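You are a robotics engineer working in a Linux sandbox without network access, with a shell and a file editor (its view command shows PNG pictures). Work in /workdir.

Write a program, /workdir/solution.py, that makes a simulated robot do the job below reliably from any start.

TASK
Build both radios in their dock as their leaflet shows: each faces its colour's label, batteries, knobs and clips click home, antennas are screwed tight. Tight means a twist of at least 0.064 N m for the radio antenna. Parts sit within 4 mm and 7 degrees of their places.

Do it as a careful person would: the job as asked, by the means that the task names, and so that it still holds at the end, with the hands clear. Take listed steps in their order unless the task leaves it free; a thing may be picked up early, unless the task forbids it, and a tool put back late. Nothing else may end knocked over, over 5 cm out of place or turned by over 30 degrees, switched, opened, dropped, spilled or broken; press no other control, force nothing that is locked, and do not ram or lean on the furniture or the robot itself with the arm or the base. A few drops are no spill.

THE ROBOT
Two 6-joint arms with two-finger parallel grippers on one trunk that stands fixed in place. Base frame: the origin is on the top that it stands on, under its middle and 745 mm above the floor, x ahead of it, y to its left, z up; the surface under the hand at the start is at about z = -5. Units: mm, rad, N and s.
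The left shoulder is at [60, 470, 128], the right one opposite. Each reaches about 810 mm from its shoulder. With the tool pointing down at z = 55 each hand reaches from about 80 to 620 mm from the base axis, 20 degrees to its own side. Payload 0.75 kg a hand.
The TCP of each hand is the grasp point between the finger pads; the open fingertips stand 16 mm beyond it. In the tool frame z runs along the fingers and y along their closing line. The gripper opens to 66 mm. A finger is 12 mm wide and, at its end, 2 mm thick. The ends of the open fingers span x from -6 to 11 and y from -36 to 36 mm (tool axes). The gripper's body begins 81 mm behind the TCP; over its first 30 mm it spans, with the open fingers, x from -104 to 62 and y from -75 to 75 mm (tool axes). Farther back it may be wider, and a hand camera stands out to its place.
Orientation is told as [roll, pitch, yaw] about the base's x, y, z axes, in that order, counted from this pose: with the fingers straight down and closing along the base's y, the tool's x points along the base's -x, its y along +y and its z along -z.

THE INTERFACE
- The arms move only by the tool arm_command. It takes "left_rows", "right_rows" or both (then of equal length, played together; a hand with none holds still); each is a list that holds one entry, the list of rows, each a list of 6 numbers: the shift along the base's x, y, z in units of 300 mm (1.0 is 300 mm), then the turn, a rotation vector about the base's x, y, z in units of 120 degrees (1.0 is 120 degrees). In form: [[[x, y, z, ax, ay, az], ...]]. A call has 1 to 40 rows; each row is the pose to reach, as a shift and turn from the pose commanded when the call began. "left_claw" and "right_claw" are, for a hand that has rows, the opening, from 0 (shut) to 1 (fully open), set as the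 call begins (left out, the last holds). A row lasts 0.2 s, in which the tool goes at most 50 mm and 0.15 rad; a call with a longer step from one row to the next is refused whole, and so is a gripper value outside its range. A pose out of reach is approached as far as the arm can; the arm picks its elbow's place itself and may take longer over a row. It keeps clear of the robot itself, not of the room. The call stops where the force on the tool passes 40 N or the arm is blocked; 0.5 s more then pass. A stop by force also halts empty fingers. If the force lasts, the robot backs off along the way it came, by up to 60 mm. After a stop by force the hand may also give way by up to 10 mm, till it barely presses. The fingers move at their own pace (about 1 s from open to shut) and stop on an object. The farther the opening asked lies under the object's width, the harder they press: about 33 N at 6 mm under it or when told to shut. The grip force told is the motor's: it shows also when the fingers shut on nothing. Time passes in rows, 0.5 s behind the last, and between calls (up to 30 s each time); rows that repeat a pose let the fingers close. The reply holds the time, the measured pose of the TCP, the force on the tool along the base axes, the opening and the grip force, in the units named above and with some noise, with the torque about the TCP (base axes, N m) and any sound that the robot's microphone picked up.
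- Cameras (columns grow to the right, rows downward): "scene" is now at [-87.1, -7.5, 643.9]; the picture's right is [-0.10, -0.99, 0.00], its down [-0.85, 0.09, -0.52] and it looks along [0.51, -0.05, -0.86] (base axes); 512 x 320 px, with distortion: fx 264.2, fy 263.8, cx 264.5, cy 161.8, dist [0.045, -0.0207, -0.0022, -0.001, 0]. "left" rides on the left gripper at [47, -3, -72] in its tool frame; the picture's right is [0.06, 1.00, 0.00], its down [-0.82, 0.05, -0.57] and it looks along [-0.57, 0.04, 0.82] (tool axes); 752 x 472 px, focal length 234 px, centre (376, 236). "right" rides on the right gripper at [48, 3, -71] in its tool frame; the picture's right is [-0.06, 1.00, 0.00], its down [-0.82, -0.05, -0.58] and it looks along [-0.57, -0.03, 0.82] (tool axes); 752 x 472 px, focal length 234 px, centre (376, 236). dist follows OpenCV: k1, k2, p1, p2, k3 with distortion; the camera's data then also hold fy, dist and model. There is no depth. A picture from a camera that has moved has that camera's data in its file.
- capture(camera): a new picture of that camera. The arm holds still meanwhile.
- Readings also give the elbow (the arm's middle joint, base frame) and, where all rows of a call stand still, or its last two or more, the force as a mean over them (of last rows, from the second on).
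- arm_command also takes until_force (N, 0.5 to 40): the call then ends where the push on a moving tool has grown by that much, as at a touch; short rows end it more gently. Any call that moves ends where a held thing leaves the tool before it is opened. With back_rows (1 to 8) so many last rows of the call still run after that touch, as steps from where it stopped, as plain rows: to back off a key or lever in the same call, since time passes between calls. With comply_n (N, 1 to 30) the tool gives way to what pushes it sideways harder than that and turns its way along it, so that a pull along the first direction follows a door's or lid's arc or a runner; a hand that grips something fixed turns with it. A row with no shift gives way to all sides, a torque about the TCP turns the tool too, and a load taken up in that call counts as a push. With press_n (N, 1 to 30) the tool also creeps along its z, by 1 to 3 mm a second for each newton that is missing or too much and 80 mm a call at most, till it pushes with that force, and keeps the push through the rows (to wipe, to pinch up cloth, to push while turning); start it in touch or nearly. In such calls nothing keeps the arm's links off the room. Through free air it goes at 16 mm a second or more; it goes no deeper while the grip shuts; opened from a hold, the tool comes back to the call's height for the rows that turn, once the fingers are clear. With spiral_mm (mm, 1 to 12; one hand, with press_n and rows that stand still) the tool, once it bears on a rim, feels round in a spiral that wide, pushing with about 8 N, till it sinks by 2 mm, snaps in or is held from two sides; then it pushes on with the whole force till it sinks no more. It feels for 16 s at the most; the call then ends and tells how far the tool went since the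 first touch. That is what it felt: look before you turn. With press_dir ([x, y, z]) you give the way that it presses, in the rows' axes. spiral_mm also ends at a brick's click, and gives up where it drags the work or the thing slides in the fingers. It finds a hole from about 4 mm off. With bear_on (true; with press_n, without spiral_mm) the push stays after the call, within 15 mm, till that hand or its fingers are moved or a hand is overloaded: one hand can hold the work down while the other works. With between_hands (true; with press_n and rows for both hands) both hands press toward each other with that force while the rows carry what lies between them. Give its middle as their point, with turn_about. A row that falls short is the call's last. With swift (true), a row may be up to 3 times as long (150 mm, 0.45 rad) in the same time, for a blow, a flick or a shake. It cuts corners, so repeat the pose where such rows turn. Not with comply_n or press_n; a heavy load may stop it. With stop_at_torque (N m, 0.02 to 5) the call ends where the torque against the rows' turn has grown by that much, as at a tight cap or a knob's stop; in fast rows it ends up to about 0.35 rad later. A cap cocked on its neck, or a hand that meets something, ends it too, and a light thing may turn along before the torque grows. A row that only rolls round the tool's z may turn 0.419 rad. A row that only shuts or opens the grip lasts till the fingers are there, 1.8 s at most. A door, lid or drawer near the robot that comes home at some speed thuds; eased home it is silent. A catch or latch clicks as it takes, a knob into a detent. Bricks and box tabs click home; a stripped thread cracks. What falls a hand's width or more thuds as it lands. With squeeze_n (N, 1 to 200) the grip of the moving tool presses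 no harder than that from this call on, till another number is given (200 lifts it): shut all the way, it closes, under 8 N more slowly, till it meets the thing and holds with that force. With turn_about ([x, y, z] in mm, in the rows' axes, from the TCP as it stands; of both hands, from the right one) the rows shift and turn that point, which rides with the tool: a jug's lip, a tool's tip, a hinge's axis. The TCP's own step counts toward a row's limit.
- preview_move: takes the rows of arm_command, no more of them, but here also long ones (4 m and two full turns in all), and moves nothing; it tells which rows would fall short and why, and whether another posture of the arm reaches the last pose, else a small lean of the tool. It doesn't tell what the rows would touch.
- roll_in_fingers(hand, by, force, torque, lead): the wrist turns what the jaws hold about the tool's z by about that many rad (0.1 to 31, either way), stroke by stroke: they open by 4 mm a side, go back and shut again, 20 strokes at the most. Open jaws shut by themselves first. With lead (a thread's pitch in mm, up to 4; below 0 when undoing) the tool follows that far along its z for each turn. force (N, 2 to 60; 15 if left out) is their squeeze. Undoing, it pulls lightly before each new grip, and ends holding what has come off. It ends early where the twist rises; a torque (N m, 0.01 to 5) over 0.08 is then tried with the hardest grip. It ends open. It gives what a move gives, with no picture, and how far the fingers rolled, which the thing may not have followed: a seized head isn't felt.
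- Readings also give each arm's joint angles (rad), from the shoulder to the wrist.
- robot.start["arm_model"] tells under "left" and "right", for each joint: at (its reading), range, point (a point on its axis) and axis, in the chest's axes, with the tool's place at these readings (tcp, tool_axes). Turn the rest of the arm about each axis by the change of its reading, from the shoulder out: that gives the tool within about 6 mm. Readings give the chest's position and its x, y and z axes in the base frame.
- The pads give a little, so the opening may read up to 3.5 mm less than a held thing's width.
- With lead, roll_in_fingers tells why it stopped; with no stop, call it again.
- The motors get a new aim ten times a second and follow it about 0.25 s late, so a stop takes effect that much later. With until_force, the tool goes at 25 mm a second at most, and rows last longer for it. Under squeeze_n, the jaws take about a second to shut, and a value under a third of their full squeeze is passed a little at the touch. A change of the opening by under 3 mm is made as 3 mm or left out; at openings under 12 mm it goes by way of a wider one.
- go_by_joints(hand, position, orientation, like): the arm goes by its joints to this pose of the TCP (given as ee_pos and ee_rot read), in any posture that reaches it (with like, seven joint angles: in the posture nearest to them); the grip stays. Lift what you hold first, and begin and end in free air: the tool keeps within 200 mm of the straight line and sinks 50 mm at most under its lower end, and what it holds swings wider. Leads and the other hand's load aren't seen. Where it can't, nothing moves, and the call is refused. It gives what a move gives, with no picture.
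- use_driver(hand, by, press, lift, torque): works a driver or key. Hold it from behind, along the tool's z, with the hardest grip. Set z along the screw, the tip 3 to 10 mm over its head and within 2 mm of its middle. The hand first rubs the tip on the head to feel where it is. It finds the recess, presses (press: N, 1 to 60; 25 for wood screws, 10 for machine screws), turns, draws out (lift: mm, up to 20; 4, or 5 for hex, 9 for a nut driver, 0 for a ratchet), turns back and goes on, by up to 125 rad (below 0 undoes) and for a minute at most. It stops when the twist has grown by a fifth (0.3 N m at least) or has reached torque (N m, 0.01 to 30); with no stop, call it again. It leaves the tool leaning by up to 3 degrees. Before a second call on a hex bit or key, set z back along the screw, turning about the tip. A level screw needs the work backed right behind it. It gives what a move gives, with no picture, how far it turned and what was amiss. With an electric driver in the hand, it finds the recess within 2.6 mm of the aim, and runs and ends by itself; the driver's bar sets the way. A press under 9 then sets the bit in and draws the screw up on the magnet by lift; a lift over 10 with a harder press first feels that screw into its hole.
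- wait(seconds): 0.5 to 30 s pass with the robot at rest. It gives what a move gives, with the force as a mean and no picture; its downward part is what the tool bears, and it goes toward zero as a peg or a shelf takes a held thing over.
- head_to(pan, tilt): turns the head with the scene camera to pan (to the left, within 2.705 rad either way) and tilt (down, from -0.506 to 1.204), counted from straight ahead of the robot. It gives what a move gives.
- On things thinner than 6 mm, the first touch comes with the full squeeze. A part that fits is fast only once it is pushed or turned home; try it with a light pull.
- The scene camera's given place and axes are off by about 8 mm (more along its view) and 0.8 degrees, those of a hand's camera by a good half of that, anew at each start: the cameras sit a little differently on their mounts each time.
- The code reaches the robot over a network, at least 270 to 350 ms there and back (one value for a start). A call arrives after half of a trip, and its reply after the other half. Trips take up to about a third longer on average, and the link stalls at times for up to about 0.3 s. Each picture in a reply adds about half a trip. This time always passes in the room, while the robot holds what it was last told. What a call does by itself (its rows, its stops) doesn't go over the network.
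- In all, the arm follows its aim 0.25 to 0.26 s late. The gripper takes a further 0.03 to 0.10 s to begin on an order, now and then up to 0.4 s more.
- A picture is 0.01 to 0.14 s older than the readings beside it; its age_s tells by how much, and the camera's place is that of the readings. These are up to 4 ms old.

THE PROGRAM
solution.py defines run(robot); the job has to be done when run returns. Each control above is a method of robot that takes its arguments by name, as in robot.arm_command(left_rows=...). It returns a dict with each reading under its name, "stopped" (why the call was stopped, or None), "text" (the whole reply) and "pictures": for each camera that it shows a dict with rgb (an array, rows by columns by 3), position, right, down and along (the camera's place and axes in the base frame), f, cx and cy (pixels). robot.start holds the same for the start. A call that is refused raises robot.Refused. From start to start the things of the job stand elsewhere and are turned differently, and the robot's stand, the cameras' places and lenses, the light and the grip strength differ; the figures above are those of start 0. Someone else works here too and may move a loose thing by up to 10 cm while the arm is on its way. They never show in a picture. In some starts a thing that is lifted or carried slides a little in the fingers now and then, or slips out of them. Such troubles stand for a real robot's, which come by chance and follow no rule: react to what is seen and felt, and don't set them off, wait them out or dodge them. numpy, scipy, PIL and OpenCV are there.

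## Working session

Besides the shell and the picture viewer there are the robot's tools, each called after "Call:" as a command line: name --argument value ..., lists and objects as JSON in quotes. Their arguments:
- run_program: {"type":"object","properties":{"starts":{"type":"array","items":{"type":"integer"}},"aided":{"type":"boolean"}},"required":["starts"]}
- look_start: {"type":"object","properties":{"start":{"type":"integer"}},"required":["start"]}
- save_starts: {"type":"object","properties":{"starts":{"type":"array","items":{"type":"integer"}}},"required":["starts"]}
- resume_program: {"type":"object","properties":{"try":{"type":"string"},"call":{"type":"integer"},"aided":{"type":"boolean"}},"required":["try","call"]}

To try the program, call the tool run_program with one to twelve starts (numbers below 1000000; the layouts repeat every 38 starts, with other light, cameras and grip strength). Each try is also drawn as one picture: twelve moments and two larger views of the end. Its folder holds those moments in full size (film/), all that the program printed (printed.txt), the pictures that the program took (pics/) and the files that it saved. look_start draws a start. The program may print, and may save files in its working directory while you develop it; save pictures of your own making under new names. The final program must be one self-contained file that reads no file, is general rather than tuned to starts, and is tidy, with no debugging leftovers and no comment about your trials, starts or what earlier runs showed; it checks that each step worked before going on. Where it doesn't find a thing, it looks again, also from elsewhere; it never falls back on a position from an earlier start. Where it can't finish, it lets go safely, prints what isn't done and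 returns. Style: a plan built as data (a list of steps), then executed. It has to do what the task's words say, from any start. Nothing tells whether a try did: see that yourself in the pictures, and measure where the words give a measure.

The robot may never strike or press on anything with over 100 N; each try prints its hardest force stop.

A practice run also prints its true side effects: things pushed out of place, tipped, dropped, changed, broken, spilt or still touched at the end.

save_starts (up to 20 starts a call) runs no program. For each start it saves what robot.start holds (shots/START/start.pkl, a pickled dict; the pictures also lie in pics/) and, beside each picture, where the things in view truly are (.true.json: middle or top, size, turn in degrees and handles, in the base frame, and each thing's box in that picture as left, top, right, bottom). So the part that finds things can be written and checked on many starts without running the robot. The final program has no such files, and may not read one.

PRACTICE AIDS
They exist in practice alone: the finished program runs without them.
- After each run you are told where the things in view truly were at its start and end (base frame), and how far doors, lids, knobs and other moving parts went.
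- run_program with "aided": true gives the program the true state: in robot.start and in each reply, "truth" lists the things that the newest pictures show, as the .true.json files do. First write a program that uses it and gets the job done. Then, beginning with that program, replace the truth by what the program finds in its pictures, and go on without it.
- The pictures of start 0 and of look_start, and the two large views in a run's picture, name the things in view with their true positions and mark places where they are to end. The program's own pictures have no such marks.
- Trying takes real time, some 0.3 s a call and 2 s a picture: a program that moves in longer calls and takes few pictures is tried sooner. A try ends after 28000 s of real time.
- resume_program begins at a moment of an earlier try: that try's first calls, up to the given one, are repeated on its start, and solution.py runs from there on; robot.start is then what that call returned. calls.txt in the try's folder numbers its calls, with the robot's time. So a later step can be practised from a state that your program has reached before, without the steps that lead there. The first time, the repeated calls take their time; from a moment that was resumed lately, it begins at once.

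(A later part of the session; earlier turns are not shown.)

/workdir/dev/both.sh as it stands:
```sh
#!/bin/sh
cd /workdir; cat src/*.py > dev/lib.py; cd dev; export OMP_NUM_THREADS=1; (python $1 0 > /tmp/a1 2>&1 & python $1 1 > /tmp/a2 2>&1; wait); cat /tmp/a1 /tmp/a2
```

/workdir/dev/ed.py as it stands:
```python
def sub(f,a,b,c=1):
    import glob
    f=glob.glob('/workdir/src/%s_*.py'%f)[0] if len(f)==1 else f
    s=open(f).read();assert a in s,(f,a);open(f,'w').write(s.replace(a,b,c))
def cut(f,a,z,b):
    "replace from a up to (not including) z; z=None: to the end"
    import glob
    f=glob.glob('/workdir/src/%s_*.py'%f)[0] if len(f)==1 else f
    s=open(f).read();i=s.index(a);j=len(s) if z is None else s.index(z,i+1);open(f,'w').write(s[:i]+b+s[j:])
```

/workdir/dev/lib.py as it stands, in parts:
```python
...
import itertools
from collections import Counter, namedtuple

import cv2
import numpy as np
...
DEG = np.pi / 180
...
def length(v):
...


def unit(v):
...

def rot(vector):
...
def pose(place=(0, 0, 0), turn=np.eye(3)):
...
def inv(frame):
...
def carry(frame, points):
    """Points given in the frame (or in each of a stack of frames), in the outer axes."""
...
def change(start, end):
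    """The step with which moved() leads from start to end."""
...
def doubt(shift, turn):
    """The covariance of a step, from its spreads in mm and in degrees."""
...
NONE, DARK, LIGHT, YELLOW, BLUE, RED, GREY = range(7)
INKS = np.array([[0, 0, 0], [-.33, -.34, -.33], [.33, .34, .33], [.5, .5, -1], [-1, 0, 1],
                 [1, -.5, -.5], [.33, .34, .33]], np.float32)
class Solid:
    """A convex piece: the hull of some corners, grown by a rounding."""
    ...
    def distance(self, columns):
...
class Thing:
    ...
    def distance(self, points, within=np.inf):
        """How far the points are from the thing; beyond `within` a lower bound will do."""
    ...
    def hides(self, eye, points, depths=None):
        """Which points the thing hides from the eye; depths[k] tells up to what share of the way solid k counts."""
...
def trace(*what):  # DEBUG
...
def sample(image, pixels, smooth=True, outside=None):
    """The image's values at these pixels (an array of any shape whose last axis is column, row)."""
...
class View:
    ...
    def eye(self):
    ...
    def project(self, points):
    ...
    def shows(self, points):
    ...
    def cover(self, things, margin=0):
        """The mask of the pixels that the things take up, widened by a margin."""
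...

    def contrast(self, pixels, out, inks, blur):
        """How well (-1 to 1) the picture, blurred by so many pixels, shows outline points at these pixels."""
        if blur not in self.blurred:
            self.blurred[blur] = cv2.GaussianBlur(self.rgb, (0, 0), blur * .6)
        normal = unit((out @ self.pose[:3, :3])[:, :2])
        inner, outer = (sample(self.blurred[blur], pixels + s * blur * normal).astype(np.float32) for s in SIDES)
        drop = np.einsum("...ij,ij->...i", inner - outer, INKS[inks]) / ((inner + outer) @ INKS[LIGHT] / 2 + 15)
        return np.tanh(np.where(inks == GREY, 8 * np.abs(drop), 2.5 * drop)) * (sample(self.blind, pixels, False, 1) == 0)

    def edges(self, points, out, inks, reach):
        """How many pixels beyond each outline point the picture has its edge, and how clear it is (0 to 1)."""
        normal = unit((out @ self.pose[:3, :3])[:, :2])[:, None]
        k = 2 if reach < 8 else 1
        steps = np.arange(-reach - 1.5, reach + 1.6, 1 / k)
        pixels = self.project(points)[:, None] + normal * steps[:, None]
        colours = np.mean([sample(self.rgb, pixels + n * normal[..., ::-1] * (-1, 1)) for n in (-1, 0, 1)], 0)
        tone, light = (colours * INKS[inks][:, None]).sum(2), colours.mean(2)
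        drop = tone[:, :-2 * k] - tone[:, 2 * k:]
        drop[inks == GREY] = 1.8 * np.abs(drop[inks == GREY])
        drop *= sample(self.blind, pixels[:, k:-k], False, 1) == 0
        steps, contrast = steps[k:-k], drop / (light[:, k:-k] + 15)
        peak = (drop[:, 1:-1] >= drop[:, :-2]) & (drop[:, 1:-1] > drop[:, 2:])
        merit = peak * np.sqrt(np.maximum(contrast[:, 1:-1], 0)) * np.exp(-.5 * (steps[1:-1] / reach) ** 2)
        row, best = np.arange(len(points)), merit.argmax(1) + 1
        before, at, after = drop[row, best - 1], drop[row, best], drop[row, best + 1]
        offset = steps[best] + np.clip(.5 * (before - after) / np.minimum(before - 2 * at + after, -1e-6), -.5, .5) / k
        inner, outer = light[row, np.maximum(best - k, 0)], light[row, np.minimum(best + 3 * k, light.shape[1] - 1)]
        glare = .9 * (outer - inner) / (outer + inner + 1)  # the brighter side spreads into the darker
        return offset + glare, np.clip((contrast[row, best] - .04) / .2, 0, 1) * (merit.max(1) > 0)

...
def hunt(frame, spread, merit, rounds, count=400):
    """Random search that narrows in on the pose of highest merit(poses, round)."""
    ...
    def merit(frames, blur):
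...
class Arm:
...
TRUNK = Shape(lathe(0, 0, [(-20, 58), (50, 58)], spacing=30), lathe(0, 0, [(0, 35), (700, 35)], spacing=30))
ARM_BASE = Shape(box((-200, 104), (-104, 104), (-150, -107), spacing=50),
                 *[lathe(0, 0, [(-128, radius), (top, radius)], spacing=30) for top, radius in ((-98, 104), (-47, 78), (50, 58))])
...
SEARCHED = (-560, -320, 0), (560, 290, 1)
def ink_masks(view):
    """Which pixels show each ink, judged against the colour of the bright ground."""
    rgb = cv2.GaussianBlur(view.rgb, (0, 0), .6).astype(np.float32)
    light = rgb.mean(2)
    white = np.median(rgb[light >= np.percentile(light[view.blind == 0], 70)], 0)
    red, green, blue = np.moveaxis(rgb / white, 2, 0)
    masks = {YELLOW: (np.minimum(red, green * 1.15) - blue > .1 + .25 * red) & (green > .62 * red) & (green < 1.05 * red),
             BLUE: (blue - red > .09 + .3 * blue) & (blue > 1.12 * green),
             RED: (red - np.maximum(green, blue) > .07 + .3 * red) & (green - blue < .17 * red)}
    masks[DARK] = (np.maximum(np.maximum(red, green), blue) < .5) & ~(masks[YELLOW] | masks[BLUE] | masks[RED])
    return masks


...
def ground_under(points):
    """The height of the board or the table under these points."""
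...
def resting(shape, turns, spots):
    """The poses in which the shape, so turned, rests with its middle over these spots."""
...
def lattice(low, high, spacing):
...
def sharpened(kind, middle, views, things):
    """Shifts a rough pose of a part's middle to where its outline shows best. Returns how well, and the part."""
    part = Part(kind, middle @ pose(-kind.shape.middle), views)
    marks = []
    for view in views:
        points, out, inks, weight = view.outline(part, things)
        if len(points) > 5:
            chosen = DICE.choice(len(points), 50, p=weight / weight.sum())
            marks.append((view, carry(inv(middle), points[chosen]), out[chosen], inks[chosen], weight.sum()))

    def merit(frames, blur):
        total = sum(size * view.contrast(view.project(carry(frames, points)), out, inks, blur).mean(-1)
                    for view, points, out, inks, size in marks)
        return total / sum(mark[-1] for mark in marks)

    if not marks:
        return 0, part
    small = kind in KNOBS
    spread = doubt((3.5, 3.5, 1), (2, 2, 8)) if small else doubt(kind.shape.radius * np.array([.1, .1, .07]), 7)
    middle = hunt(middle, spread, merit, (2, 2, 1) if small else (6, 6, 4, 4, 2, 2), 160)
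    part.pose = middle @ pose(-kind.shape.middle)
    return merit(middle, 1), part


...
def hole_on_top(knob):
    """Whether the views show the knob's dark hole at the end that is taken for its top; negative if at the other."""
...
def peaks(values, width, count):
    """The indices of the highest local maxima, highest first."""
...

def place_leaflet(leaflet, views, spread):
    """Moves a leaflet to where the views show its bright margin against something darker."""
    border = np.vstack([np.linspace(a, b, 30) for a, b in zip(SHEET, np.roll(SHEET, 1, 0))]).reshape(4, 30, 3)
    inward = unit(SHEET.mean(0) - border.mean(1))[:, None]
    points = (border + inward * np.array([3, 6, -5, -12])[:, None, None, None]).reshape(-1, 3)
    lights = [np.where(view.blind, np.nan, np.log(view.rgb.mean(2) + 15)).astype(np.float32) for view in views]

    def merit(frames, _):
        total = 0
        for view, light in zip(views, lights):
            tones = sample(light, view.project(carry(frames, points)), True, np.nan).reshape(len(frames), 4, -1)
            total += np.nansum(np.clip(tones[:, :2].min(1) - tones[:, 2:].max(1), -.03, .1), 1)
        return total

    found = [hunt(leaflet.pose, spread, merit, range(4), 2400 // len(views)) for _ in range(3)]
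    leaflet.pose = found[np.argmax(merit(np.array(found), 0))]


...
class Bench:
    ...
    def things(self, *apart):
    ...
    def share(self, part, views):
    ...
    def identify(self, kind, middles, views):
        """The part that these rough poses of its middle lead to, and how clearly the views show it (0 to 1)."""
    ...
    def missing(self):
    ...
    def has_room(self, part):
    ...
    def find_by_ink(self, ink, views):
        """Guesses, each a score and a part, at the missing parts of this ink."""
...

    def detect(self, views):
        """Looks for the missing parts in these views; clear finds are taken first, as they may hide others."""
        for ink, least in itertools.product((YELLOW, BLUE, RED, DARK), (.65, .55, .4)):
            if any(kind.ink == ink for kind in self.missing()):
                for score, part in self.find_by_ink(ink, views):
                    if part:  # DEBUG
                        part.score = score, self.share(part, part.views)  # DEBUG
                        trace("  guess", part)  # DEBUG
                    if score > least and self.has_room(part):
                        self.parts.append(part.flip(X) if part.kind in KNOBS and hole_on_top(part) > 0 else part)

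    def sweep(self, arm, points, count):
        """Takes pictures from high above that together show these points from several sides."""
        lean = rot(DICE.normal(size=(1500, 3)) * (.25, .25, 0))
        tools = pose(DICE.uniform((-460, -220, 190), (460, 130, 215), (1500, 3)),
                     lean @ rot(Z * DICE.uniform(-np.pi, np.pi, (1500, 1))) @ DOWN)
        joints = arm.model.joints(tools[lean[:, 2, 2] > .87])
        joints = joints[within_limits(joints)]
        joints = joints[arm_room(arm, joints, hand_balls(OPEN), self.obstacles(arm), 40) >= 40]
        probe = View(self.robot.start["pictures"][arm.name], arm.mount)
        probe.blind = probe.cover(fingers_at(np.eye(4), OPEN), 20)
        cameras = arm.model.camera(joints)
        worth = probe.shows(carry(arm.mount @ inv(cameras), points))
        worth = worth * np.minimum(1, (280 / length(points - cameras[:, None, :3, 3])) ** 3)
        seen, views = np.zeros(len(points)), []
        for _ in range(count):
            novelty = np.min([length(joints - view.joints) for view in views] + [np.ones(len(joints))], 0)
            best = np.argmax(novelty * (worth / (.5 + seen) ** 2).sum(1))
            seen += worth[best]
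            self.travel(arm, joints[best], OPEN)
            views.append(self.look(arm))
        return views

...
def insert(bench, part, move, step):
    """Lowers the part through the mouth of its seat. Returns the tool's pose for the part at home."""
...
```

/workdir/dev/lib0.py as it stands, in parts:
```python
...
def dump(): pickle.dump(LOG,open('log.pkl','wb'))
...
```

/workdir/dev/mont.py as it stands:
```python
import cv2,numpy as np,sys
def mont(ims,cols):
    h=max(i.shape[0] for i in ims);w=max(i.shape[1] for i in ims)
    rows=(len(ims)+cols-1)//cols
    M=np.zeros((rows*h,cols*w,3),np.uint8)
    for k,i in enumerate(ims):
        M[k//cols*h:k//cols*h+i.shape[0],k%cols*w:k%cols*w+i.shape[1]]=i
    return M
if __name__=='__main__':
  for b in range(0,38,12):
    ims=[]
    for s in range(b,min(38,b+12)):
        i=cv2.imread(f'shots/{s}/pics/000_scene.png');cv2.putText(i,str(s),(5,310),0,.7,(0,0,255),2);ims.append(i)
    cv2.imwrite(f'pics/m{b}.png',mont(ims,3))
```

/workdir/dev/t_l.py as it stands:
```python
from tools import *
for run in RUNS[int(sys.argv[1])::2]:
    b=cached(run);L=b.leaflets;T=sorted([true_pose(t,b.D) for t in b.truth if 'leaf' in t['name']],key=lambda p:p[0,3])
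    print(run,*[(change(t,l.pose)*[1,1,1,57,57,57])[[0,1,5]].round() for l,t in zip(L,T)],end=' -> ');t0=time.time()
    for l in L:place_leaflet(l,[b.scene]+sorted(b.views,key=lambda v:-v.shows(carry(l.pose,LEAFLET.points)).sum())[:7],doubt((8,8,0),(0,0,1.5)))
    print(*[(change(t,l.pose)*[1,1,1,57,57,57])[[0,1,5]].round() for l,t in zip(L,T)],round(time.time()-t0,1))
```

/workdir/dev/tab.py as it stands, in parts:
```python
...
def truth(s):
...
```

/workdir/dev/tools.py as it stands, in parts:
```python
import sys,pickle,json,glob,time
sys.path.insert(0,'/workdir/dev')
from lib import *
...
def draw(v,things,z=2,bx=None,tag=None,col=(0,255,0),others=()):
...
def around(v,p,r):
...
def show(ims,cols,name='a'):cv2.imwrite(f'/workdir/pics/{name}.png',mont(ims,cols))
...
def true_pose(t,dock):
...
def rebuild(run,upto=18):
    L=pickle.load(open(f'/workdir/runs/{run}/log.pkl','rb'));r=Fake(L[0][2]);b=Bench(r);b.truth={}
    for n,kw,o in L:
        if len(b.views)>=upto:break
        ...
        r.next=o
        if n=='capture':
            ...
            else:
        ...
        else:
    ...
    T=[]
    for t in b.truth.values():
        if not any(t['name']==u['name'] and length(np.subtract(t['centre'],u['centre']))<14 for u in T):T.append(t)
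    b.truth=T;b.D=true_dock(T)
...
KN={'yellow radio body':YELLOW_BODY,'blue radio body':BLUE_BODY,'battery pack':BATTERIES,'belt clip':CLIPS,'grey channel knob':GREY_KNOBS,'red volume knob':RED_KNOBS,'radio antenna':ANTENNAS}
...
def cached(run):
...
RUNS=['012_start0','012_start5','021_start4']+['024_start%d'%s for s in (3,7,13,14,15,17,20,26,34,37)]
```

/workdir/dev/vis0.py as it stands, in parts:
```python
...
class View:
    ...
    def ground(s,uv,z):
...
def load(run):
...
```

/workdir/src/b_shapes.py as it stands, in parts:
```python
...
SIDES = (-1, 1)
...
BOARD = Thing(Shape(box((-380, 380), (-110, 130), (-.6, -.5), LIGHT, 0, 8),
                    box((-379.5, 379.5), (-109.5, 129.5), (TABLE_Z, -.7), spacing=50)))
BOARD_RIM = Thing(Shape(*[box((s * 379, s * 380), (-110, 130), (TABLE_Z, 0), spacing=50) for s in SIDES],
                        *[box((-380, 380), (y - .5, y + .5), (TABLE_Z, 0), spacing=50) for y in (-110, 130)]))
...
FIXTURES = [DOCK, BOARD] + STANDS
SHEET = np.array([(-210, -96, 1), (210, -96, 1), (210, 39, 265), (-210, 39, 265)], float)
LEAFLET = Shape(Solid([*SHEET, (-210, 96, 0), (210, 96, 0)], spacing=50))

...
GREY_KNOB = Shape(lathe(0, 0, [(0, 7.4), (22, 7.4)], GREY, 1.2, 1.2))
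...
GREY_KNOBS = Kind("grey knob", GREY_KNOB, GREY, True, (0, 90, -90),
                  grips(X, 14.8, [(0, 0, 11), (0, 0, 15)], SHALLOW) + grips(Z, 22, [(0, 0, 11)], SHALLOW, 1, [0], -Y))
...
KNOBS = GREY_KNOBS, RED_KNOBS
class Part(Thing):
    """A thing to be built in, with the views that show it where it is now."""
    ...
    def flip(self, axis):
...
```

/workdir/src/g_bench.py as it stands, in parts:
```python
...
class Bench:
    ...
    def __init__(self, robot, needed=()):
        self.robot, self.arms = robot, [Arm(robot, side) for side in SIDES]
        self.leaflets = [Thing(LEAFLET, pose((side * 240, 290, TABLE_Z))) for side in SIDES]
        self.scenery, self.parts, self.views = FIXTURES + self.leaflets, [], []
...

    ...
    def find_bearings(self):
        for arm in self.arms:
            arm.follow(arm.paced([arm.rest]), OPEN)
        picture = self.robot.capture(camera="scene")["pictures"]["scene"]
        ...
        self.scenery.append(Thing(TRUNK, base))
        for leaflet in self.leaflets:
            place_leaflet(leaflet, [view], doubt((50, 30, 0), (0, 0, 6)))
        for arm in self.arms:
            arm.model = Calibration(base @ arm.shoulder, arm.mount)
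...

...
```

```bash
cd /workdir/dev && cat > /tmp/e1.py <<'EOF'
import sys;sys.path.insert(0,'/workdir/dev')
from ed import *
sub('f','[3, 6, -5, -12]','[3, 7, -3, -7]')
cut('f','    found = [hunt(leaflet.pose',None,'''    found = np.array([hunt(leaflet.pose, spread, merit, range(4), 2400 // len(views)) for _ in range(3)])
    found = (found[:, None] @ pose(X * np.arange(-180, 181, 2)[:, None])).reshape(-1, 4, 4)
    leaflet.pose = found[np.argmax(merit(found, 0))]
''')
EOF
python /tmp/e1.py; rm /tmp/bench_*; sh both.sh t_l.py
```

```text
012_start0 [ 1. -4. -1.] [ 1.  4. -0.] -> [-1.  4. -0.] [-1.  2. -0.] 1.3
021_start4 [ 3. -6.  1.] [74. 25. 11.] -> [1. 4. 0.] [74. 25. 11.] 1.3
024_start7 [-1. 17. -0.] [-2. 15. -5.] -> [-1.  6.  1.] [ 0.  5. -0.] 1.3
024_start14 [-0.  5.  1.] [-0.  5.  0.] -> [-0.  3. -0.] [-1.  2.  0.] 1.4
024_start17 [-2. 15.  0.] [107.  13.  -2.] -> [ 0.  3. -1.] [0. 5. 0.] 1.3
024_start26 [-1.  3. -0.] [ 0.  5. -1.] -> [-0.  2. -0.] [-1.  3. -0.] 1.2
024_start37 [-0.  5. -0.] [1. 5. 2.] -> [-1.  3. -0.] [-0.  1. -0.] 1.2
012_start5 [-1.  4.  0.] [-105.  -27.   -1.] -> [0. 1. 0.] [-109.  -34.   -1.] 1.3
024_start3 [-0. 11.  2.] [-1. 16. -2.] -> [1. 5. 0.] [0. 4. 0.] 1.3
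024_start13 [229.   7.  -1.] [-88.  23.  -1.] -> [250.  -4.  -4.] [-84.   6.  -0.] 1.3
024_start15 [-1.  5.  0.] [ 5. 18. -2.] -> [-0.  2. -0.] [ 0.  2. -1.] 1.3
024_start20 [219.   5.   0.] [157.   8.  -4.] -> [145.   5.   0.] [152.  -2.  -2.] 1.3
024_start34 [-4. 17.  0.] [ 0. 13.  0.] -> [-1.  4.  1.] [-1.  2.  0.] 1.3
```

```bash
cd /workdir/dev && cat > /tmp/e1.py <<'EOF'
import sys;sys.path.insert(0,'/workdir/dev')
from ed import *
cut('f','def place_leaflet',None,'''def place_leaflet(leaflet, views):
    """Moves a leaflet to where the views show its bright margin against something darker."""
    views = sorted(views, key=lambda view: -view.shows(carry(leaflet.pose, LEAFLET.points)).sum())[:10]
    lights = [np.where(view.blind, np.nan, np.log(view.rgb.mean(2) + 15)).astype(np.float32) for view in views]
    border = np.array([np.linspace(a, b, 24) for a, b in zip(SHEET, np.roll(SHEET, 1, 0))])
    inward = unit(SHEET.mean(0) - border.mean(1))[:, None]
    points = np.vstack([border + inward * by for by in (2, 7, -3, -8)]).reshape(-1, 3)
    for ranges in (((0, side * 60), range(-30, 121, 3), range(-15, 16)), (range(-140, 141, 2), (-2, 0, 2), (-.5, 0, .5))):
        frames = leaflet.pose @ [pose((x, y, 0), rot(Z * turn * DEG)) for x, y, turn in itertools.product(*ranges)]
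        merits = np.zeros(len(frames))
        for view, light in zip(views, lights):
            tones = sample(light, view.project(carry(frames, points)), True, np.nan).reshape(len(frames), 4, -1)
            merits += np.nansum(np.clip(tones[:, :2].min(1) - tones[:, 2:].max(1), -.03, .1), 1)
        leaflet.pose = frames[merits.argmax()]
'''.replace('(0, side * 60)','(-30, 30)'))
cut('g','        for leaflet in self.leaflets:','        for arm in self.arms:\n            arm.model','')
sub('g','side * 240, 290,','side * 240, 250,')
open('/workdir/src/g_bench.py','a').write('''        for leaflet in self.leaflets:
            place_leaflet(leaflet, self.views)
''')
sub('/workdir/dev/tools.py','''    T=[]
    for t in b.truth.values():''','''    T=[]
    for l in b.leaflets:place_leaflet(l,b.views)
    for t in b.truth.values():''')
EOF
python /tmp/e1.py; rm /tmp/bench_*; cat > t_l.py <<'EOF'
from tools import *
for run in RUNS[int(sys.argv[1])::2]:
    b=cached(run);L=b.leaflets;T=sorted([true_pose(t,b.D) for t in b.truth if 'leaf' in t['name']],key=lambda p:p[0,3])
    print(run,*[(change(t,l.pose)*[1,1,1,57,57,57])[[0,1,5]].round() for l,t in zip(L,T)])
EOF
sh both.sh t_l.py
```

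```text
012_start0 [1. 5. 0.] [ 1.  3. -0.]
021_start4 [1. 5. 1.] [-1.  5. -1.]
024_start7 [-1.  7.  0.] [-1.  4.  1.]
024_start14 [-1.  6.  0.] [-2.  4.  0.]
024_start17 [ 1.  4. -0.] [-142.   16.    0.]
024_start26 [ 0.  3. -0.] [-1.  4.  0.]
024_start37 [-1.  4.  0.] [ 0.  1. -0.]
012_start5 [1. 2. 0.] [-89.  -0.   1.]
024_start3 [ 1.  2. -0.] [1. 5. 1.]
024_start13 [-0.  7.  0.] [-87.   7.   1.]
024_start15 [-1.  2. -0.] [2. 4. 0.]
024_start20 [1. 6. 0.] [ 2.  3. -0.]
024_start34 [-1.  6.  0.] [-0.  2.  1.]
```

```bash
cd /workdir/dev && cat > /tmp/e1.py <<'EOF'
import sys;sys.path.insert(0,'/workdir/dev')
from ed import *
cut('f','    points = np.vstack([border',None,'''    strips = np.array([border + inward * by for by in (1, 6, -4, -9)])
    for edges, *ranges in (([0], (-30, 30), range(-30, 121, 3), range(-15, 16)), ([1, 3], range(-140, 141, 2), [0], [0]),
                           ([0, 1, 2, 3], range(-4, 5, 2), range(-4, 5), (-1, -.5, 0, .5, 1))):
        frames = leaflet.pose @ [pose((x, y, 0), rot(Z * turn * DEG)) for x, y, turn in itertools.product(*ranges)]
        points, merits = carry(frames, strips[:, edges].reshape(-1, 3)), np.zeros(len(frames))
        for view, light in zip(views, lights):
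            tones = sample(light, view.project(points), True, np.nan).reshape(len(frames), 4, -1)
            merits += np.nansum(np.clip(tones[:, :2].min(1) - tones[:, 2:].max(1), -.03, .2), 1)
        leaflet.pose = frames[merits.argmax()]


def faint_spots(views, known, count):
    """Places on the ground where the views, laid over each other, show something of a knob's size."""
    points = lattice(*SEARCHED, 1.5)[:, :, 0]
    points[..., 2] = ground_under(points) + 8
    total = np.zeros((2,) + points.shape[:2], np.float32)
    for view in views:
        pixels = view.project(points)
        hidden = view.blind | view.cover([BOARD_RIM] + [thing for thing in known if thing is not BOARD], 2)
        free, tone = 1 - sample(hidden, pixels, False, 1).astype(np.float32), np.log(sample(view.rgb, pixels) @ INKS[LIGHT] + 15)
        fine, coarse = (cv2.GaussianBlur(tone * free, (0, 0), blur) / (cv2.GaussianBlur(free, (0, 0), blur) + 1e-6) for blur in (.8, 2))
        weight = free * np.minimum(3, (280 / length(points - view.eye)) ** 4)
        total += weight * np.tanh(25 * (fine - coarse)), weight
    unrest = cv2.blur(np.abs(total[0]) / (total[1] + .7), (13, 13))
    return [points[i, j] for i, j in peaks(cv2.GaussianBlur(unrest, (0, 0), 2), 17, count)]
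''')
EOF
python /tmp/e1.py; rm /tmp/bench_*; sh both.sh t_l.py; sh both.sh t_det.py; cat > t_g.py <<'EOF'
from tools import *
KK={k.name:k for k in KN.values()}
for run in RUNS[int(sys.argv[1])::2]:
    b=cached(run);b.parts=[Part(KK[n],P) for n,P,vs in pickle.load(open('/tmp/parts_%s.pkl'%run,'rb')) if n[0]!='g'];t0=time.time()
    S=np.array(faint_spots(b.views,b.things(),30));o=[]
    for t in b.truth:
        if 'grey' in t['name']:
            d=length(S-carry(inv(b.D),t['centre']));o.append((int(d.argmin()),round(d.min())))
    print(run,o,round(time.time()-t0,1))
EOF
sh both.sh t_g.py
```

```text
012_start0 [-182.   30.  -10.] [-81.  63.  -3.]
021_start4 [-186.   39.  -11.] [-29.  65.  19.]
024_start7 [84. 44. -0.] [-59. -51.  -4.]
024_start14 [132. -51.  -7.] [18. 26.  6.]
024_start17 [144. -39.  -6.] [-128.  -80.   21.]
024_start26 [153. -66. -11.] [-108.  -47.   15.]
024_start37 [-127.   41.   -0.] [12.  4. -0.]
012_start5 [-150.   28.   -7.] [-126.   -3.    2.]
024_start3 [132. -57.  -7.] [-83. -75.   3.]
024_start13 [102. -55.  -8.] [-28. -83.  12.]
024_start15 [148. -58.  -6.] [ 36. -55.   1.]
024_start20 [148. -56. -10.] [-56.  15.  -4.]
024_start34 [-76. -35. -12.] [12. 22.  6.]
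0 ye 76/83 !e1 a153|bl 76/99 !e1 a10|re 71/99|re 66/97|ba 83/98|ba 81/98|cl 79/94|cl 86/99|an 75/93|an 81/97 MISSING gr REJ an 37/62 !e272 a90|an 36/46 !e266 a85 32s
4 ye 66/89|bl 59/88|re 66/90|re 63/97|ba 84/96|ba 76/93|cl 74/95|cl 83/100|an 75/96|an 76/94 MISSING gr REJ re 66/93|re 63/97 33s
7 ye 69/96 !e3 a178|re 74/94|re 73/84|ba 85/97|ba 85/95|cl 77/99|cl 84/99|an 80/94|an 75/95 MISSING bl gr REJ bl 63/95|bl 63/95 31s
14 ye 74/94|bl 72/88 !e1 a94|re 74/99|re 73/94 !e1 a7|ba 82/98 !e1 a9|ba 86/99|cl 79/99|an 81/96|an 68/75 !e6 a1|cl 47/52 !e468 a152 MISSING gr REJ cl 73/76 !e7 a118|cl 64/64 38s
17 bl 60/81 !e2 a169|re 69/99|re 65/95|ba 80/98|ba 80/95|cl 75/92|cl 83/98|an 82/96|an 79/97 MISSING ye gr REJ ye 66/91 !e3 a1|ye 66/90 !e3 a1 36s
26 ye 66/91|bl 62/92|re 73/93|re 69/92|cl 75/97|cl 73/92|an 80/93|an 77/94|ba 56/79 MISSING ba gr REJ ba 78/97|ba 78/97 72s
37 ye 69/93|bl 68/88|re 67/97|re 68/89|ba 85/99|ba 83/97|cl 70/93|cl 74/96 !e2 a9|an 80/95|an 74/94 MISSING gr REJ an 32/30 !e10 a58|an 30/39 !e85 a87 23s
5 ye 66/85|bl 68/94|re 75/85 !e2 a30|re 69/94|cl 66/65 !e10 a115|ba 79/90|cl 82/95|an 80/89|ba 71/93 !e3 a0|an 66/92 MISSING gr REJ an 54/84 !e261 a86|an 54/84 !e266 a84 34s
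3 ye 63/88|bl 61/91|re 65/97|re 70/87|ba 75/99 !e2 a16|ba 71/98|cl 79/98|cl 77/95|an 79/91|an 77/95 MISSING gr REJ ye 63/87|bl 61/91 35s
13 ye 68/94|bl 66/94|re 74/98 !e3 a2|re 70/99|ba 87/98|cl 78/98|cl 81/97|an 76/95|an 77/97 MISSING ba gr REJ cl 57/79 !e253 a90|ba 45/64 !e46 a167 40s
15 ye 79/90|re 70/87|re 72/99|ba 68/87|ba 70/84|cl 84/100|an 82/93|an 75/91|cl 66/87 MISSING bl gr REJ bl 56/69 !e4 a9|an 54/86 !e301 a88 47s
20 ye 72/86 !e2 a56|bl 73/93|re 69/97|re 67/71|ba 90/99|ba 68/89|cl 82/98|cl 80/98|an 80/96|an 79/88 MISSING gr REJ an 47/70 !e314 a11|an 43/62 !e265 a89 25s
34 ye 75/95|bl 64/92|re 73/90|re 61/86|ba 80/97|ba 74/93 !e1 a13|cl 74/96|cl 84/99|an 77/97|an 75/92 MISSING gr REJ re 73/89|bl 64/92 32s
012_start0 [(7, 2), (1, 4)] 0.6
021_start4 [(10, 4), (5, 6)] 0.6
024_start7 [(1, 4), (7, 6)] 0.6
024_start14 [(6, 8), (9, 4)] 0.6
024_start17 [(1, 5), (21, 83)] 0.6
024_start26 [(7, 4), (9, 3)] 0.6
024_start37 [(2, 5), (20, 7)] 0.6
012_start5 [(2, 3), (4, 6)] 0.6
024_start3 [(1, 4), (0, 4)] 0.6
024_start13 [(0, 8), (1, 113)] 0.6
024_start15 [(0, 3), (4, 7)] 0.6
024_start20 [(4, 5), (22, 7)] 0.6
024_start34 [(9, 3), (10, 9)] 0.6
```

```bash
cd /workdir/dev && cat > /tmp/e1.py <<'EOF'
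import sys;sys.path.insert(0,'/workdir/dev')
from ed import *
sub('f','(([0], (-30, 30), range(-30, 121, 3), range(-15, 16)), ([1, 3], range(-140, 141, 2), [0], [0]),','''(([0, 1, 2, 3], (-30, 30), range(-30, 121, 3), range(-15, 16)),
                           ([1, 3], range(-160, 161, 2), range(-8, 9, 4), (-1, 0, 1)),''')
sub('f','(1, 6, -4, -9)','(2, 7, -3, -8)')
sub('f','-.03, .2), 1)','-.03, .1), 1)')
sub('f','range(-4, 5, 2), range(-4, 5), (-1, -.5, 0, .5, 1)','range(-4, 5, 2), range(-10, 11, 2), np.arange(-2, 2.1, .5)')
sub('b','(-210, -96, 1), (210, -96, 1), (210, 39, 265), (-210, 39, 265)','(-210, -92, 1), (210, -92, 1), (210, 43, 265), (-210, 43, 265)')
sub('b','Solid([*SHEET, ','Solid([*SHEET - 4 * Y, ')
EOF
python /tmp/e1.py; rm /tmp/bench_*; sh both.sh t_l.py; sh both.sh t_det.py;  sh both.sh t_g.py
```

```text
012_start0 [-17.  -1.  -0.] [-25.  -0.  -0.]
021_start4 [ 1. -0.  0.] [ 1. -1. -0.]
024_start7 [-1.  2.  0.] [11.  2.  1.]
024_start14 [-1.  3.  0.] [-2. -1.  0.]
024_start17 [-17.  -1.  -0.] [4. 1. 1.]
024_start26 [-14.   1.  -0.] [-9. -0. -0.]
024_start37 [-1.  1.  0.] [ 0. -2. -0.]
012_start5 [-1. -3.  0.] [9. 5. 1.]
024_start3 [ 1. -2. -0.] [-11.   1.   0.]
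024_start13 [-10.   3.   1.] [1. 1. 0.]
024_start15 [ 1. -1. -0.] [-8. -1. -0.]
024_start20 [-11.   0.  -0.] [ 6. -1. -0.]
024_start34 [-11.   1.  -0.] [-0. -3.  1.]
0 ye 74/83 !e0 a154|bl 76/99 !e1 a10|re 71/99|re 66/97|ba 83/98|ba 81/98|cl 79/94|cl 86/99|an 81/96|an 75/93 MISSING gr REJ an 51/73 !e69 a88|an 47/56 !e217 a73 27s
4 ye 66/89|bl 59/88|re 66/91|re 63/96|ba 84/96|ba 77/96|cl 74/94|cl 83/100|an 75/96|an 76/94 MISSING gr REJ re 66/92|re 64/97 29s
7 ye 69/95 !e3 a178|bl 64/83|re 75/94|re 73/84|ba 85/97|ba 86/95|cl 77/99|cl 84/99|an 81/95|an 75/94 MISSING gr REJ bl 64/82|an 35/49 !e114 a86 25s
14 ye 74/94|bl 72/89 !e1 a94|re 74/99|re 72/97|ba 82/98 !e1 a10|ba 86/99|cl 70/86 !e1 a10|cl 79/99|an 81/96|an 68/89 MISSING gr REJ an 47/77 !e244 a89|an 31/35 !e449 a70 16s
17 ye 68/92 !e3 a0|bl 56/69 !e4 a171|re 69/99|re 65/96|ba 80/98|ba 80/95|cl 75/92|cl 83/98|an 82/97|an 79/97 MISSING gr REJ bl 61/82 !e2 a169|ye 30/41 !e182 a92 22s
26 ye 66/91|bl 61/93|re 74/92|re 66/74 !e5 a34|ba 76/96|cl 75/97|cl 73/92|an 80/94|an 77/94|ba 56/82 MISSING gr REJ bl 62/93|bl 62/93 38s
37 ye 69/93|bl 67/87|re 67/97|re 68/90|ba 85/99|ba 83/97|cl 70/93|cl 74/96 !e2 a9|an 74/94|an 80/95 MISSING gr REJ an 28/49 !e354 a53|an 22/39 !e349 a22 17s
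5 ye 66/85|bl 68/94|re 75/85 !e2 a30|re 69/94|ba 66/90 !e3 a0|ba 78/86|cl 82/95|an 80/87|cl 82/98|an 57/88 !e259 a88 MISSING gr REJ cl 56/81 !e450 a98|an 45/65 !e340 a79 26s
3 ye 66/87|bl 61/91|re 65/97|re 70/88|ba 77/97 !e2 a16|ba 71/98|cl 79/98|cl 77/94|an 77/95|an 79/91 MISSING gr REJ bl 61/91|an 54/82 !e267 a88 28s
13 ye 68/95|bl 66/94|re 74/98 !e3 a1|re 70/99|ba 87/98|ba 67/85|cl 78/98|cl 81/97|an 75/95|an 77/96 MISSING gr REJ an 21/51 !e77 a24|an 17/31 !e396 a34 22s
15 ye 79/90|bl 59/58 !e0 a8|re 70/87|re 72/99|ba 68/87|ba 70/84|cl 84/100|an 81/92|an 75/91|cl 67/84 MISSING gr REJ an 53/74 !e299 a86|bl 51/53 !e3 a9 47s
20 ye 72/89 !e2 a56|bl 73/92|re 69/98|re 68/71|ba 90/99|ba 68/89|cl 82/98|cl 80/98|an 80/96|an 79/88 MISSING gr REJ an 46/64 !e244 a88|an 43/87 !e174 a84 22s
34 ye 75/95|bl 64/92|re 73/90|re 62/86|ba 71/91 !e1 a13|ba 81/97|cl 73/97|cl 84/99|an 77/97|an 76/91 MISSING gr REJ re 73/90|bl 64/92 30s
012_start0 [(1, 2), (0, 4)] 0.6
021_start4 [(1, 4), (0, 6)] 0.7
024_start7 [(0, 2), (2, 6)] 0.6
024_start14 [(2, 8), (4, 4)] 0.7
024_start17 [(0, 5), (1, 7)] 0.6
024_start26 [(1, 4), (2, 3)] 0.6
024_start37 [(1, 5), (13, 7)] 0.6
012_start5 [(1, 3), (2, 6)] 0.6
024_start3 [(1, 4), (0, 4)] 0.6
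024_start13 [(0, 15), (1, 6)] 0.6
024_start15 [(0, 3), (2, 7)] 0.6
024_start20 [(3, 5), (16, 7)] 0.6
024_start34 [(1, 3), (2, 9)] 0.6
```

```bash
cd /workdir/dev && cat > /tmp/e1.py <<'EOF'
import sys;sys.path.insert(0,'/workdir/dev')
from ed import *
cut('f','    small = kind in KNOBS\n','    part.pose = middle @ pose(-kind','''    if kind in KNOBS:
        grid = pose(lattice((-12, -12, 0), (13, 13, 1), 1.5).reshape(-1, 3)) @ middle
        middle = hunt(grid[merit(grid, 1.5).argmax()], doubt(1, (3, 3, 7)), merit, (1, 1), 100)
    else:
        middle = hunt(middle, doubt(kind.shape.radius * np.array([.1, .1, .07]), 7), merit, (6, 6, 4, 4, 2, 2), 160)
''')
cut('g','    def detect','    def sweep','''    def find_grey(self, views):
        """Guesses at the grey knobs, which hardly differ from the ground."""
        turns = [rot(Z * heading * DEG) @ rot(X * 90 * DEG) for heading in range(0, 180, 20)] + [np.eye(3)]
        for spot in faint_spots(views, self.things(), 20):
            near = [view for view in sorted(views, key=lambda view: length(view.eye - spot))
                    if view.shows(spot) and not any(thing.hides(view.eye, spot[None]) for thing in self.things())][:6]
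            middles = resting(GREY_KNOB, np.array(turns), spot) @ pose(GREY_KNOB.middle)
            if BOARD_RIM.distance(spot * (1, 1, 0)) < 15:
                middles = [*middles, *[pose(spot * (1, 1, 0) + Z, rot(Z * heading * DEG) @ rot(X * tilt * DEG))
                                       for tilt in (55, 90) for heading in range(0, 360 if tilt < 90 else 180, 30)]]
            yield self.identify(GREY_KNOBS, middles, near)

    def detect(self, views):
        """Looks for the missing parts in these views; clear finds are taken first, as they may hide others."""
        for ink, least in [*itertools.product((YELLOW, BLUE, RED, DARK), (.65, .55, .4)), (GREY, .4)]:
            if any(kind.ink == ink for kind in self.missing()):
                guesses = self.find_grey(views) if ink == GREY else self.find_by_ink(ink, views)
                for score, part in sorted(guesses, key=lambda guess: -guess[0]):
                    if part:  # DEBUG
                        part.score = score, self.share(part, part.views)  # DEBUG
                        trace("  guess", part)  # DEBUG
                    if score > least and part.kind in self.missing() and self.has_room(part):
                        self.parts.append(part.flip(X) if part.kind in KNOBS and hole_on_top(part) > 0 else part)

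''')
EOF
python /tmp/e1.py; cat > t_g.py <<'EOF'
from tools import *
KK={k.name:k for k in KN.values()}
for run in RUNS[int(sys.argv[1])::2]:
    b=cached(run);b.parts=[Part(KK[n],P) for n,P,vs in pickle.load(open('/tmp/parts_%s.pkl'%run,'rb')) if n[0]!='g'];t0=time.time()
    G=sorted([g for g in b.find_grey(b.views) if g[1] and b.has_room(g[1])],key=lambda g:-g[0]);o=[];T=[carry(inv(b.D),t['centre']) for t in b.truth if 'grey' in t['name']]
    for s,p in G[:5]:o.append('%d/%d e%d'%(s*100,b.share(p,p.views)*100,min(length(p.middle-t) for t in T)))
    print(run,o,round(time.time()-t0,1))
    pickle.dump([(p.pose,[b.views.index(v) for v in p.views],min(length(p.middle-t) for t in T)) for s,p in G],open('/tmp/grey_%s.pkl'%run,'wb'))
EOF
sh both.sh t_g.py
```

```text
012_start0 ['74/86 e0', '63/72 e385', '56/64 e137', '54/65 e547', '54/61 e71'] 11.0
021_start4 ['65/91 e0', '60/63 e13', '53/47 e302', '45/53 e187', '45/53 e113'] 12.6
024_start7 ['59/88 e1', '59/55 e45', '57/77 e0', '54/45 e568', '48/56 e173'] 10.3
024_start14 ['69/65 e225', '66/69 e203', '65/86 e1', '64/55 e123', '58/61 e224'] 11.0
024_start17 ['75/98 e1', '74/94 e1', '63/52 e121', '58/51 e191', '57/69 e217'] 10.2
024_start26 ['66/50 e397', '61/69 e333', '61/62 e153', '60/67 e9', '58/78 e2'] 8.6
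024_start37 ['76/91 e1', '64/50 e224', '58/63 e645', '57/62 e412', '57/55 e408'] 10.6
012_start5 ['77/68 e40', '69/93 e1', '65/86 e1', '54/56 e313', '48/52 e385'] 10.8
024_start3 ['83/98 e2', '60/59 e370', '57/68 e88', '53/61 e316', '51/43 e311'] 11.7
024_start13 ['75/60 e18', '70/47 e257', '64/58 e157', '62/75 e0', '62/64 e582'] 11.5
024_start15 ['77/86 e0', '69/60 e92', '65/50 e159', '63/90 e0', '61/69 e241'] 10.8
024_start20 ['69/57 e242', '67/96 e1', '66/81 e0', '60/67 e216', '58/56 e126'] 11.1
024_start34 ['80/99 e0', '68/88 e258', '67/59 e141', '57/40 e178', '56/57 e283'] 10.5
```

```bash
cd /workdir/dev && cat > t_g2.py <<'EOF'
from tools import *
ims=[]
for run in RUNS:
    b=cached(run)
    for t in b.truth:
        if 'grey' in t['name']:
            p=Part(GREY_KNOBS,true_pose(t,b.D));vs=[v for v in sorted(b.views,key=lambda v:length(v.eye-p.middle)) if v.shows(p.middle)][:3]
            for v in vs:
                im=draw(v,[],3,around(v,p.middle,20),'%s %d'%(run[9:],length(v.eye-p.middle)));ims.append(im)
            ims+=[im*0]*(3-len(vs))
ims+=[im*0]*(-len(ims)%12)
for run in RUNS[:12]:
    b=cached(run)
    for P,vs,e in [g for g in pickle.load(open('/tmp/grey_%s.pkl'%run,'rb')) if g[2]>5][:1]:
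        p=Part(GREY_KNOBS,P)
        for k in (vs*3)[:3]:v=b.views[k];ims.append(draw(v,[p],3,around(v,p.middle,20),'%s F'%run[9:]))
show(ims,12)
EOF
python t_g2.py
```

```text
(no output)
```

View /workdir/pics/a.png

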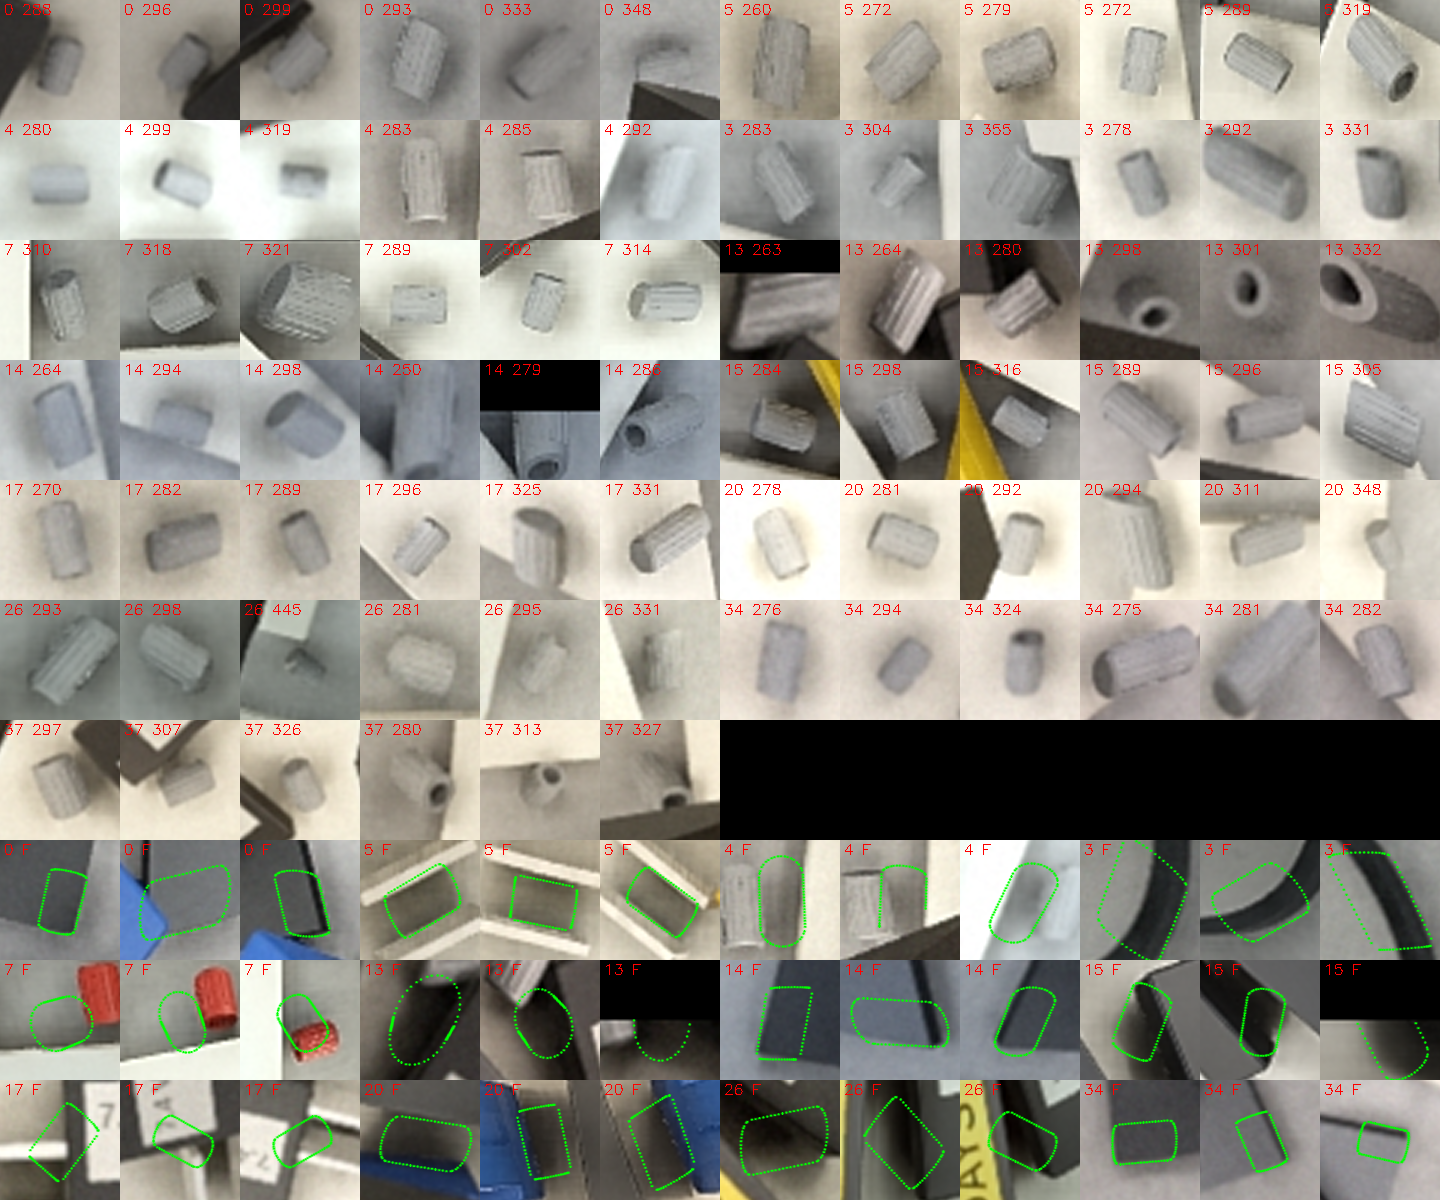

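```bash
cd /workdir/dev && cat > /tmp/e1.py <<'EOF'
import sys;sys.path.insert(0,'/workdir/dev')
from ed import *
cut('c','    def contrast','    def edges','''    def contrast(self, pixels, out, inks, blur):
        """How well (-1 to 1) the picture, blurred by so many pixels, shows outline points at these pixels."""
        if blur not in self.blurred:
            self.blurred[blur] = cv2.GaussianBlur(self.rgb, (0, 0), blur * .6)
        normal, seen = unit((out @ self.pose[:3, :3])[:, :2]), sample(self.blind, pixels, False, 1) == 0
        if GREY in inks:
            return self.relief(pixels, normal) * seen
        inner, outer = (sample(self.blurred[blur], pixels + s * blur * normal).astype(np.float32) for s in SIDES)
        drop = np.einsum("...ij,ij->...i", inner - outer, INKS[inks]) / ((inner + outer) @ INKS[LIGHT] / 2 + 15)
        return np.tanh(2.5 * drop) * seen

    def relief(self, pixels, normal):
        """The contrast of a grey knob, which has a sharp rim that is darker than its light middle."""
        far_in, inner, outer, far_out = (sample(self.tone, pixels + k * normal) for k in (-3, -1, 1, 3))
        middle = sample(self.tone, (pixels + 2 * pixels.mean(-2, keepdims=True)) / 3).mean(-1, keepdims=True)
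        sharp = np.tanh(30 * np.abs(inner - outer - (far_in - far_out) / 3))
        sunk = np.tanh(15 * (middle - np.minimum(inner, outer)))
        return (sharp + sunk) / 2 * (np.abs(far_in - middle) < .3) * (middle > np.log(self.white.mean() * .4 + 15))

    @cached_property
    def tone(self):
        return np.log(cv2.GaussianBlur(self.rgb @ INKS[LIGHT], (0, 0), .7) + 15)

    @cached_property
    def white(self):
        """The colour of the bright ground."""
        return np.median(self.rgb[self.tone >= np.percentile(self.tone[self.blind == 0], 70)], 0).astype(np.float32)

''')
sub('a','from collections import Counter, namedtuple\n','from collections import Counter, namedtuple\nfrom functools import cached_property\n')
cut('f','    rgb = cv2.GaussianBlur(view.rgb, (0, 0), .6)','    masks = {','''    red, green, blue = np.moveaxis(cv2.GaussianBlur(view.rgb, (0, 0), .6) / view.white, 2, 0)
''')
sub('f','np.where(view.blind, np.nan, np.log(view.rgb.mean(2) + 15)).astype(np.float32)','np.where(view.blind, np.nan, view.tone).astype(np.float32)')
sub('f','np.log(sample(view.rgb, pixels) @ INKS[LIGHT] + 15)','sample(view.tone, pixels)')
sub('f','''if thing is not BOARD], 2)
        free''','''if thing is not BOARD], 2)
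        hidden |= view.cover([thing for thing in known if thing.shape in (TRUNK, ARM_BASE)], 7)
        free''')
EOF
python /tmp/e1.py; sh both.sh t_g.py
```

```text
012_start0 ['59/66 e2', '58/62 e139', '56/86 e0', '54/46 e80', '53/51 e160'] 13.5
021_start4 ['63/67 e1', '54/46 e107', '54/43 e125', '44/31 e303', '37/30 e133'] 15.0
024_start7 ['72/59 e4', '62/86 e0', '48/42 e352', '48/21 e226', '46/40 e382'] 13.3
024_start14 ['65/79 e23', '61/46 e0', '52/44 e237', '51/43 e53', '44/33 e247'] 13.3
024_start17 ['55/99 e1', '55/57 e225', '54/72 e124', '52/65 e4', '48/40 e203'] 13.1
024_start26 ['58/30 e394', '56/65 e2', '53/49 e370', '51/74 e1', '47/25 e397'] 12.3
024_start37 ['60/32 e262', '53/37 e249', '52/45 e4', '44/90 e1', '42/35 e425'] 13.1
012_start5 ['63/44 e21', '55/44 e375', '53/86 e1', '52/46 e23', '44/28 e30'] 12.6
024_start3 ['57/57 e311', '56/61 e350', '53/58 e368', '51/54 e0', '48/42 e321'] 13.9
024_start13 ['58/60 e58', '57/55 e259', '53/36 e189', '52/55 e255', '51/40 e143'] 14.2
024_start15 ['76/85 e0', '50/58 e276', '48/53 e111', '47/85 e0', '46/38 e225'] 13.0
024_start20 ['52/97 e1', '39/81 e0', '39/35 e67', '37/39 e227', '36/23 e48'] 14.7
024_start34 ['54/68 e164', '53/62 e2', '50/41 e245', '49/35 e242', '48/99 e0'] 13.7
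```

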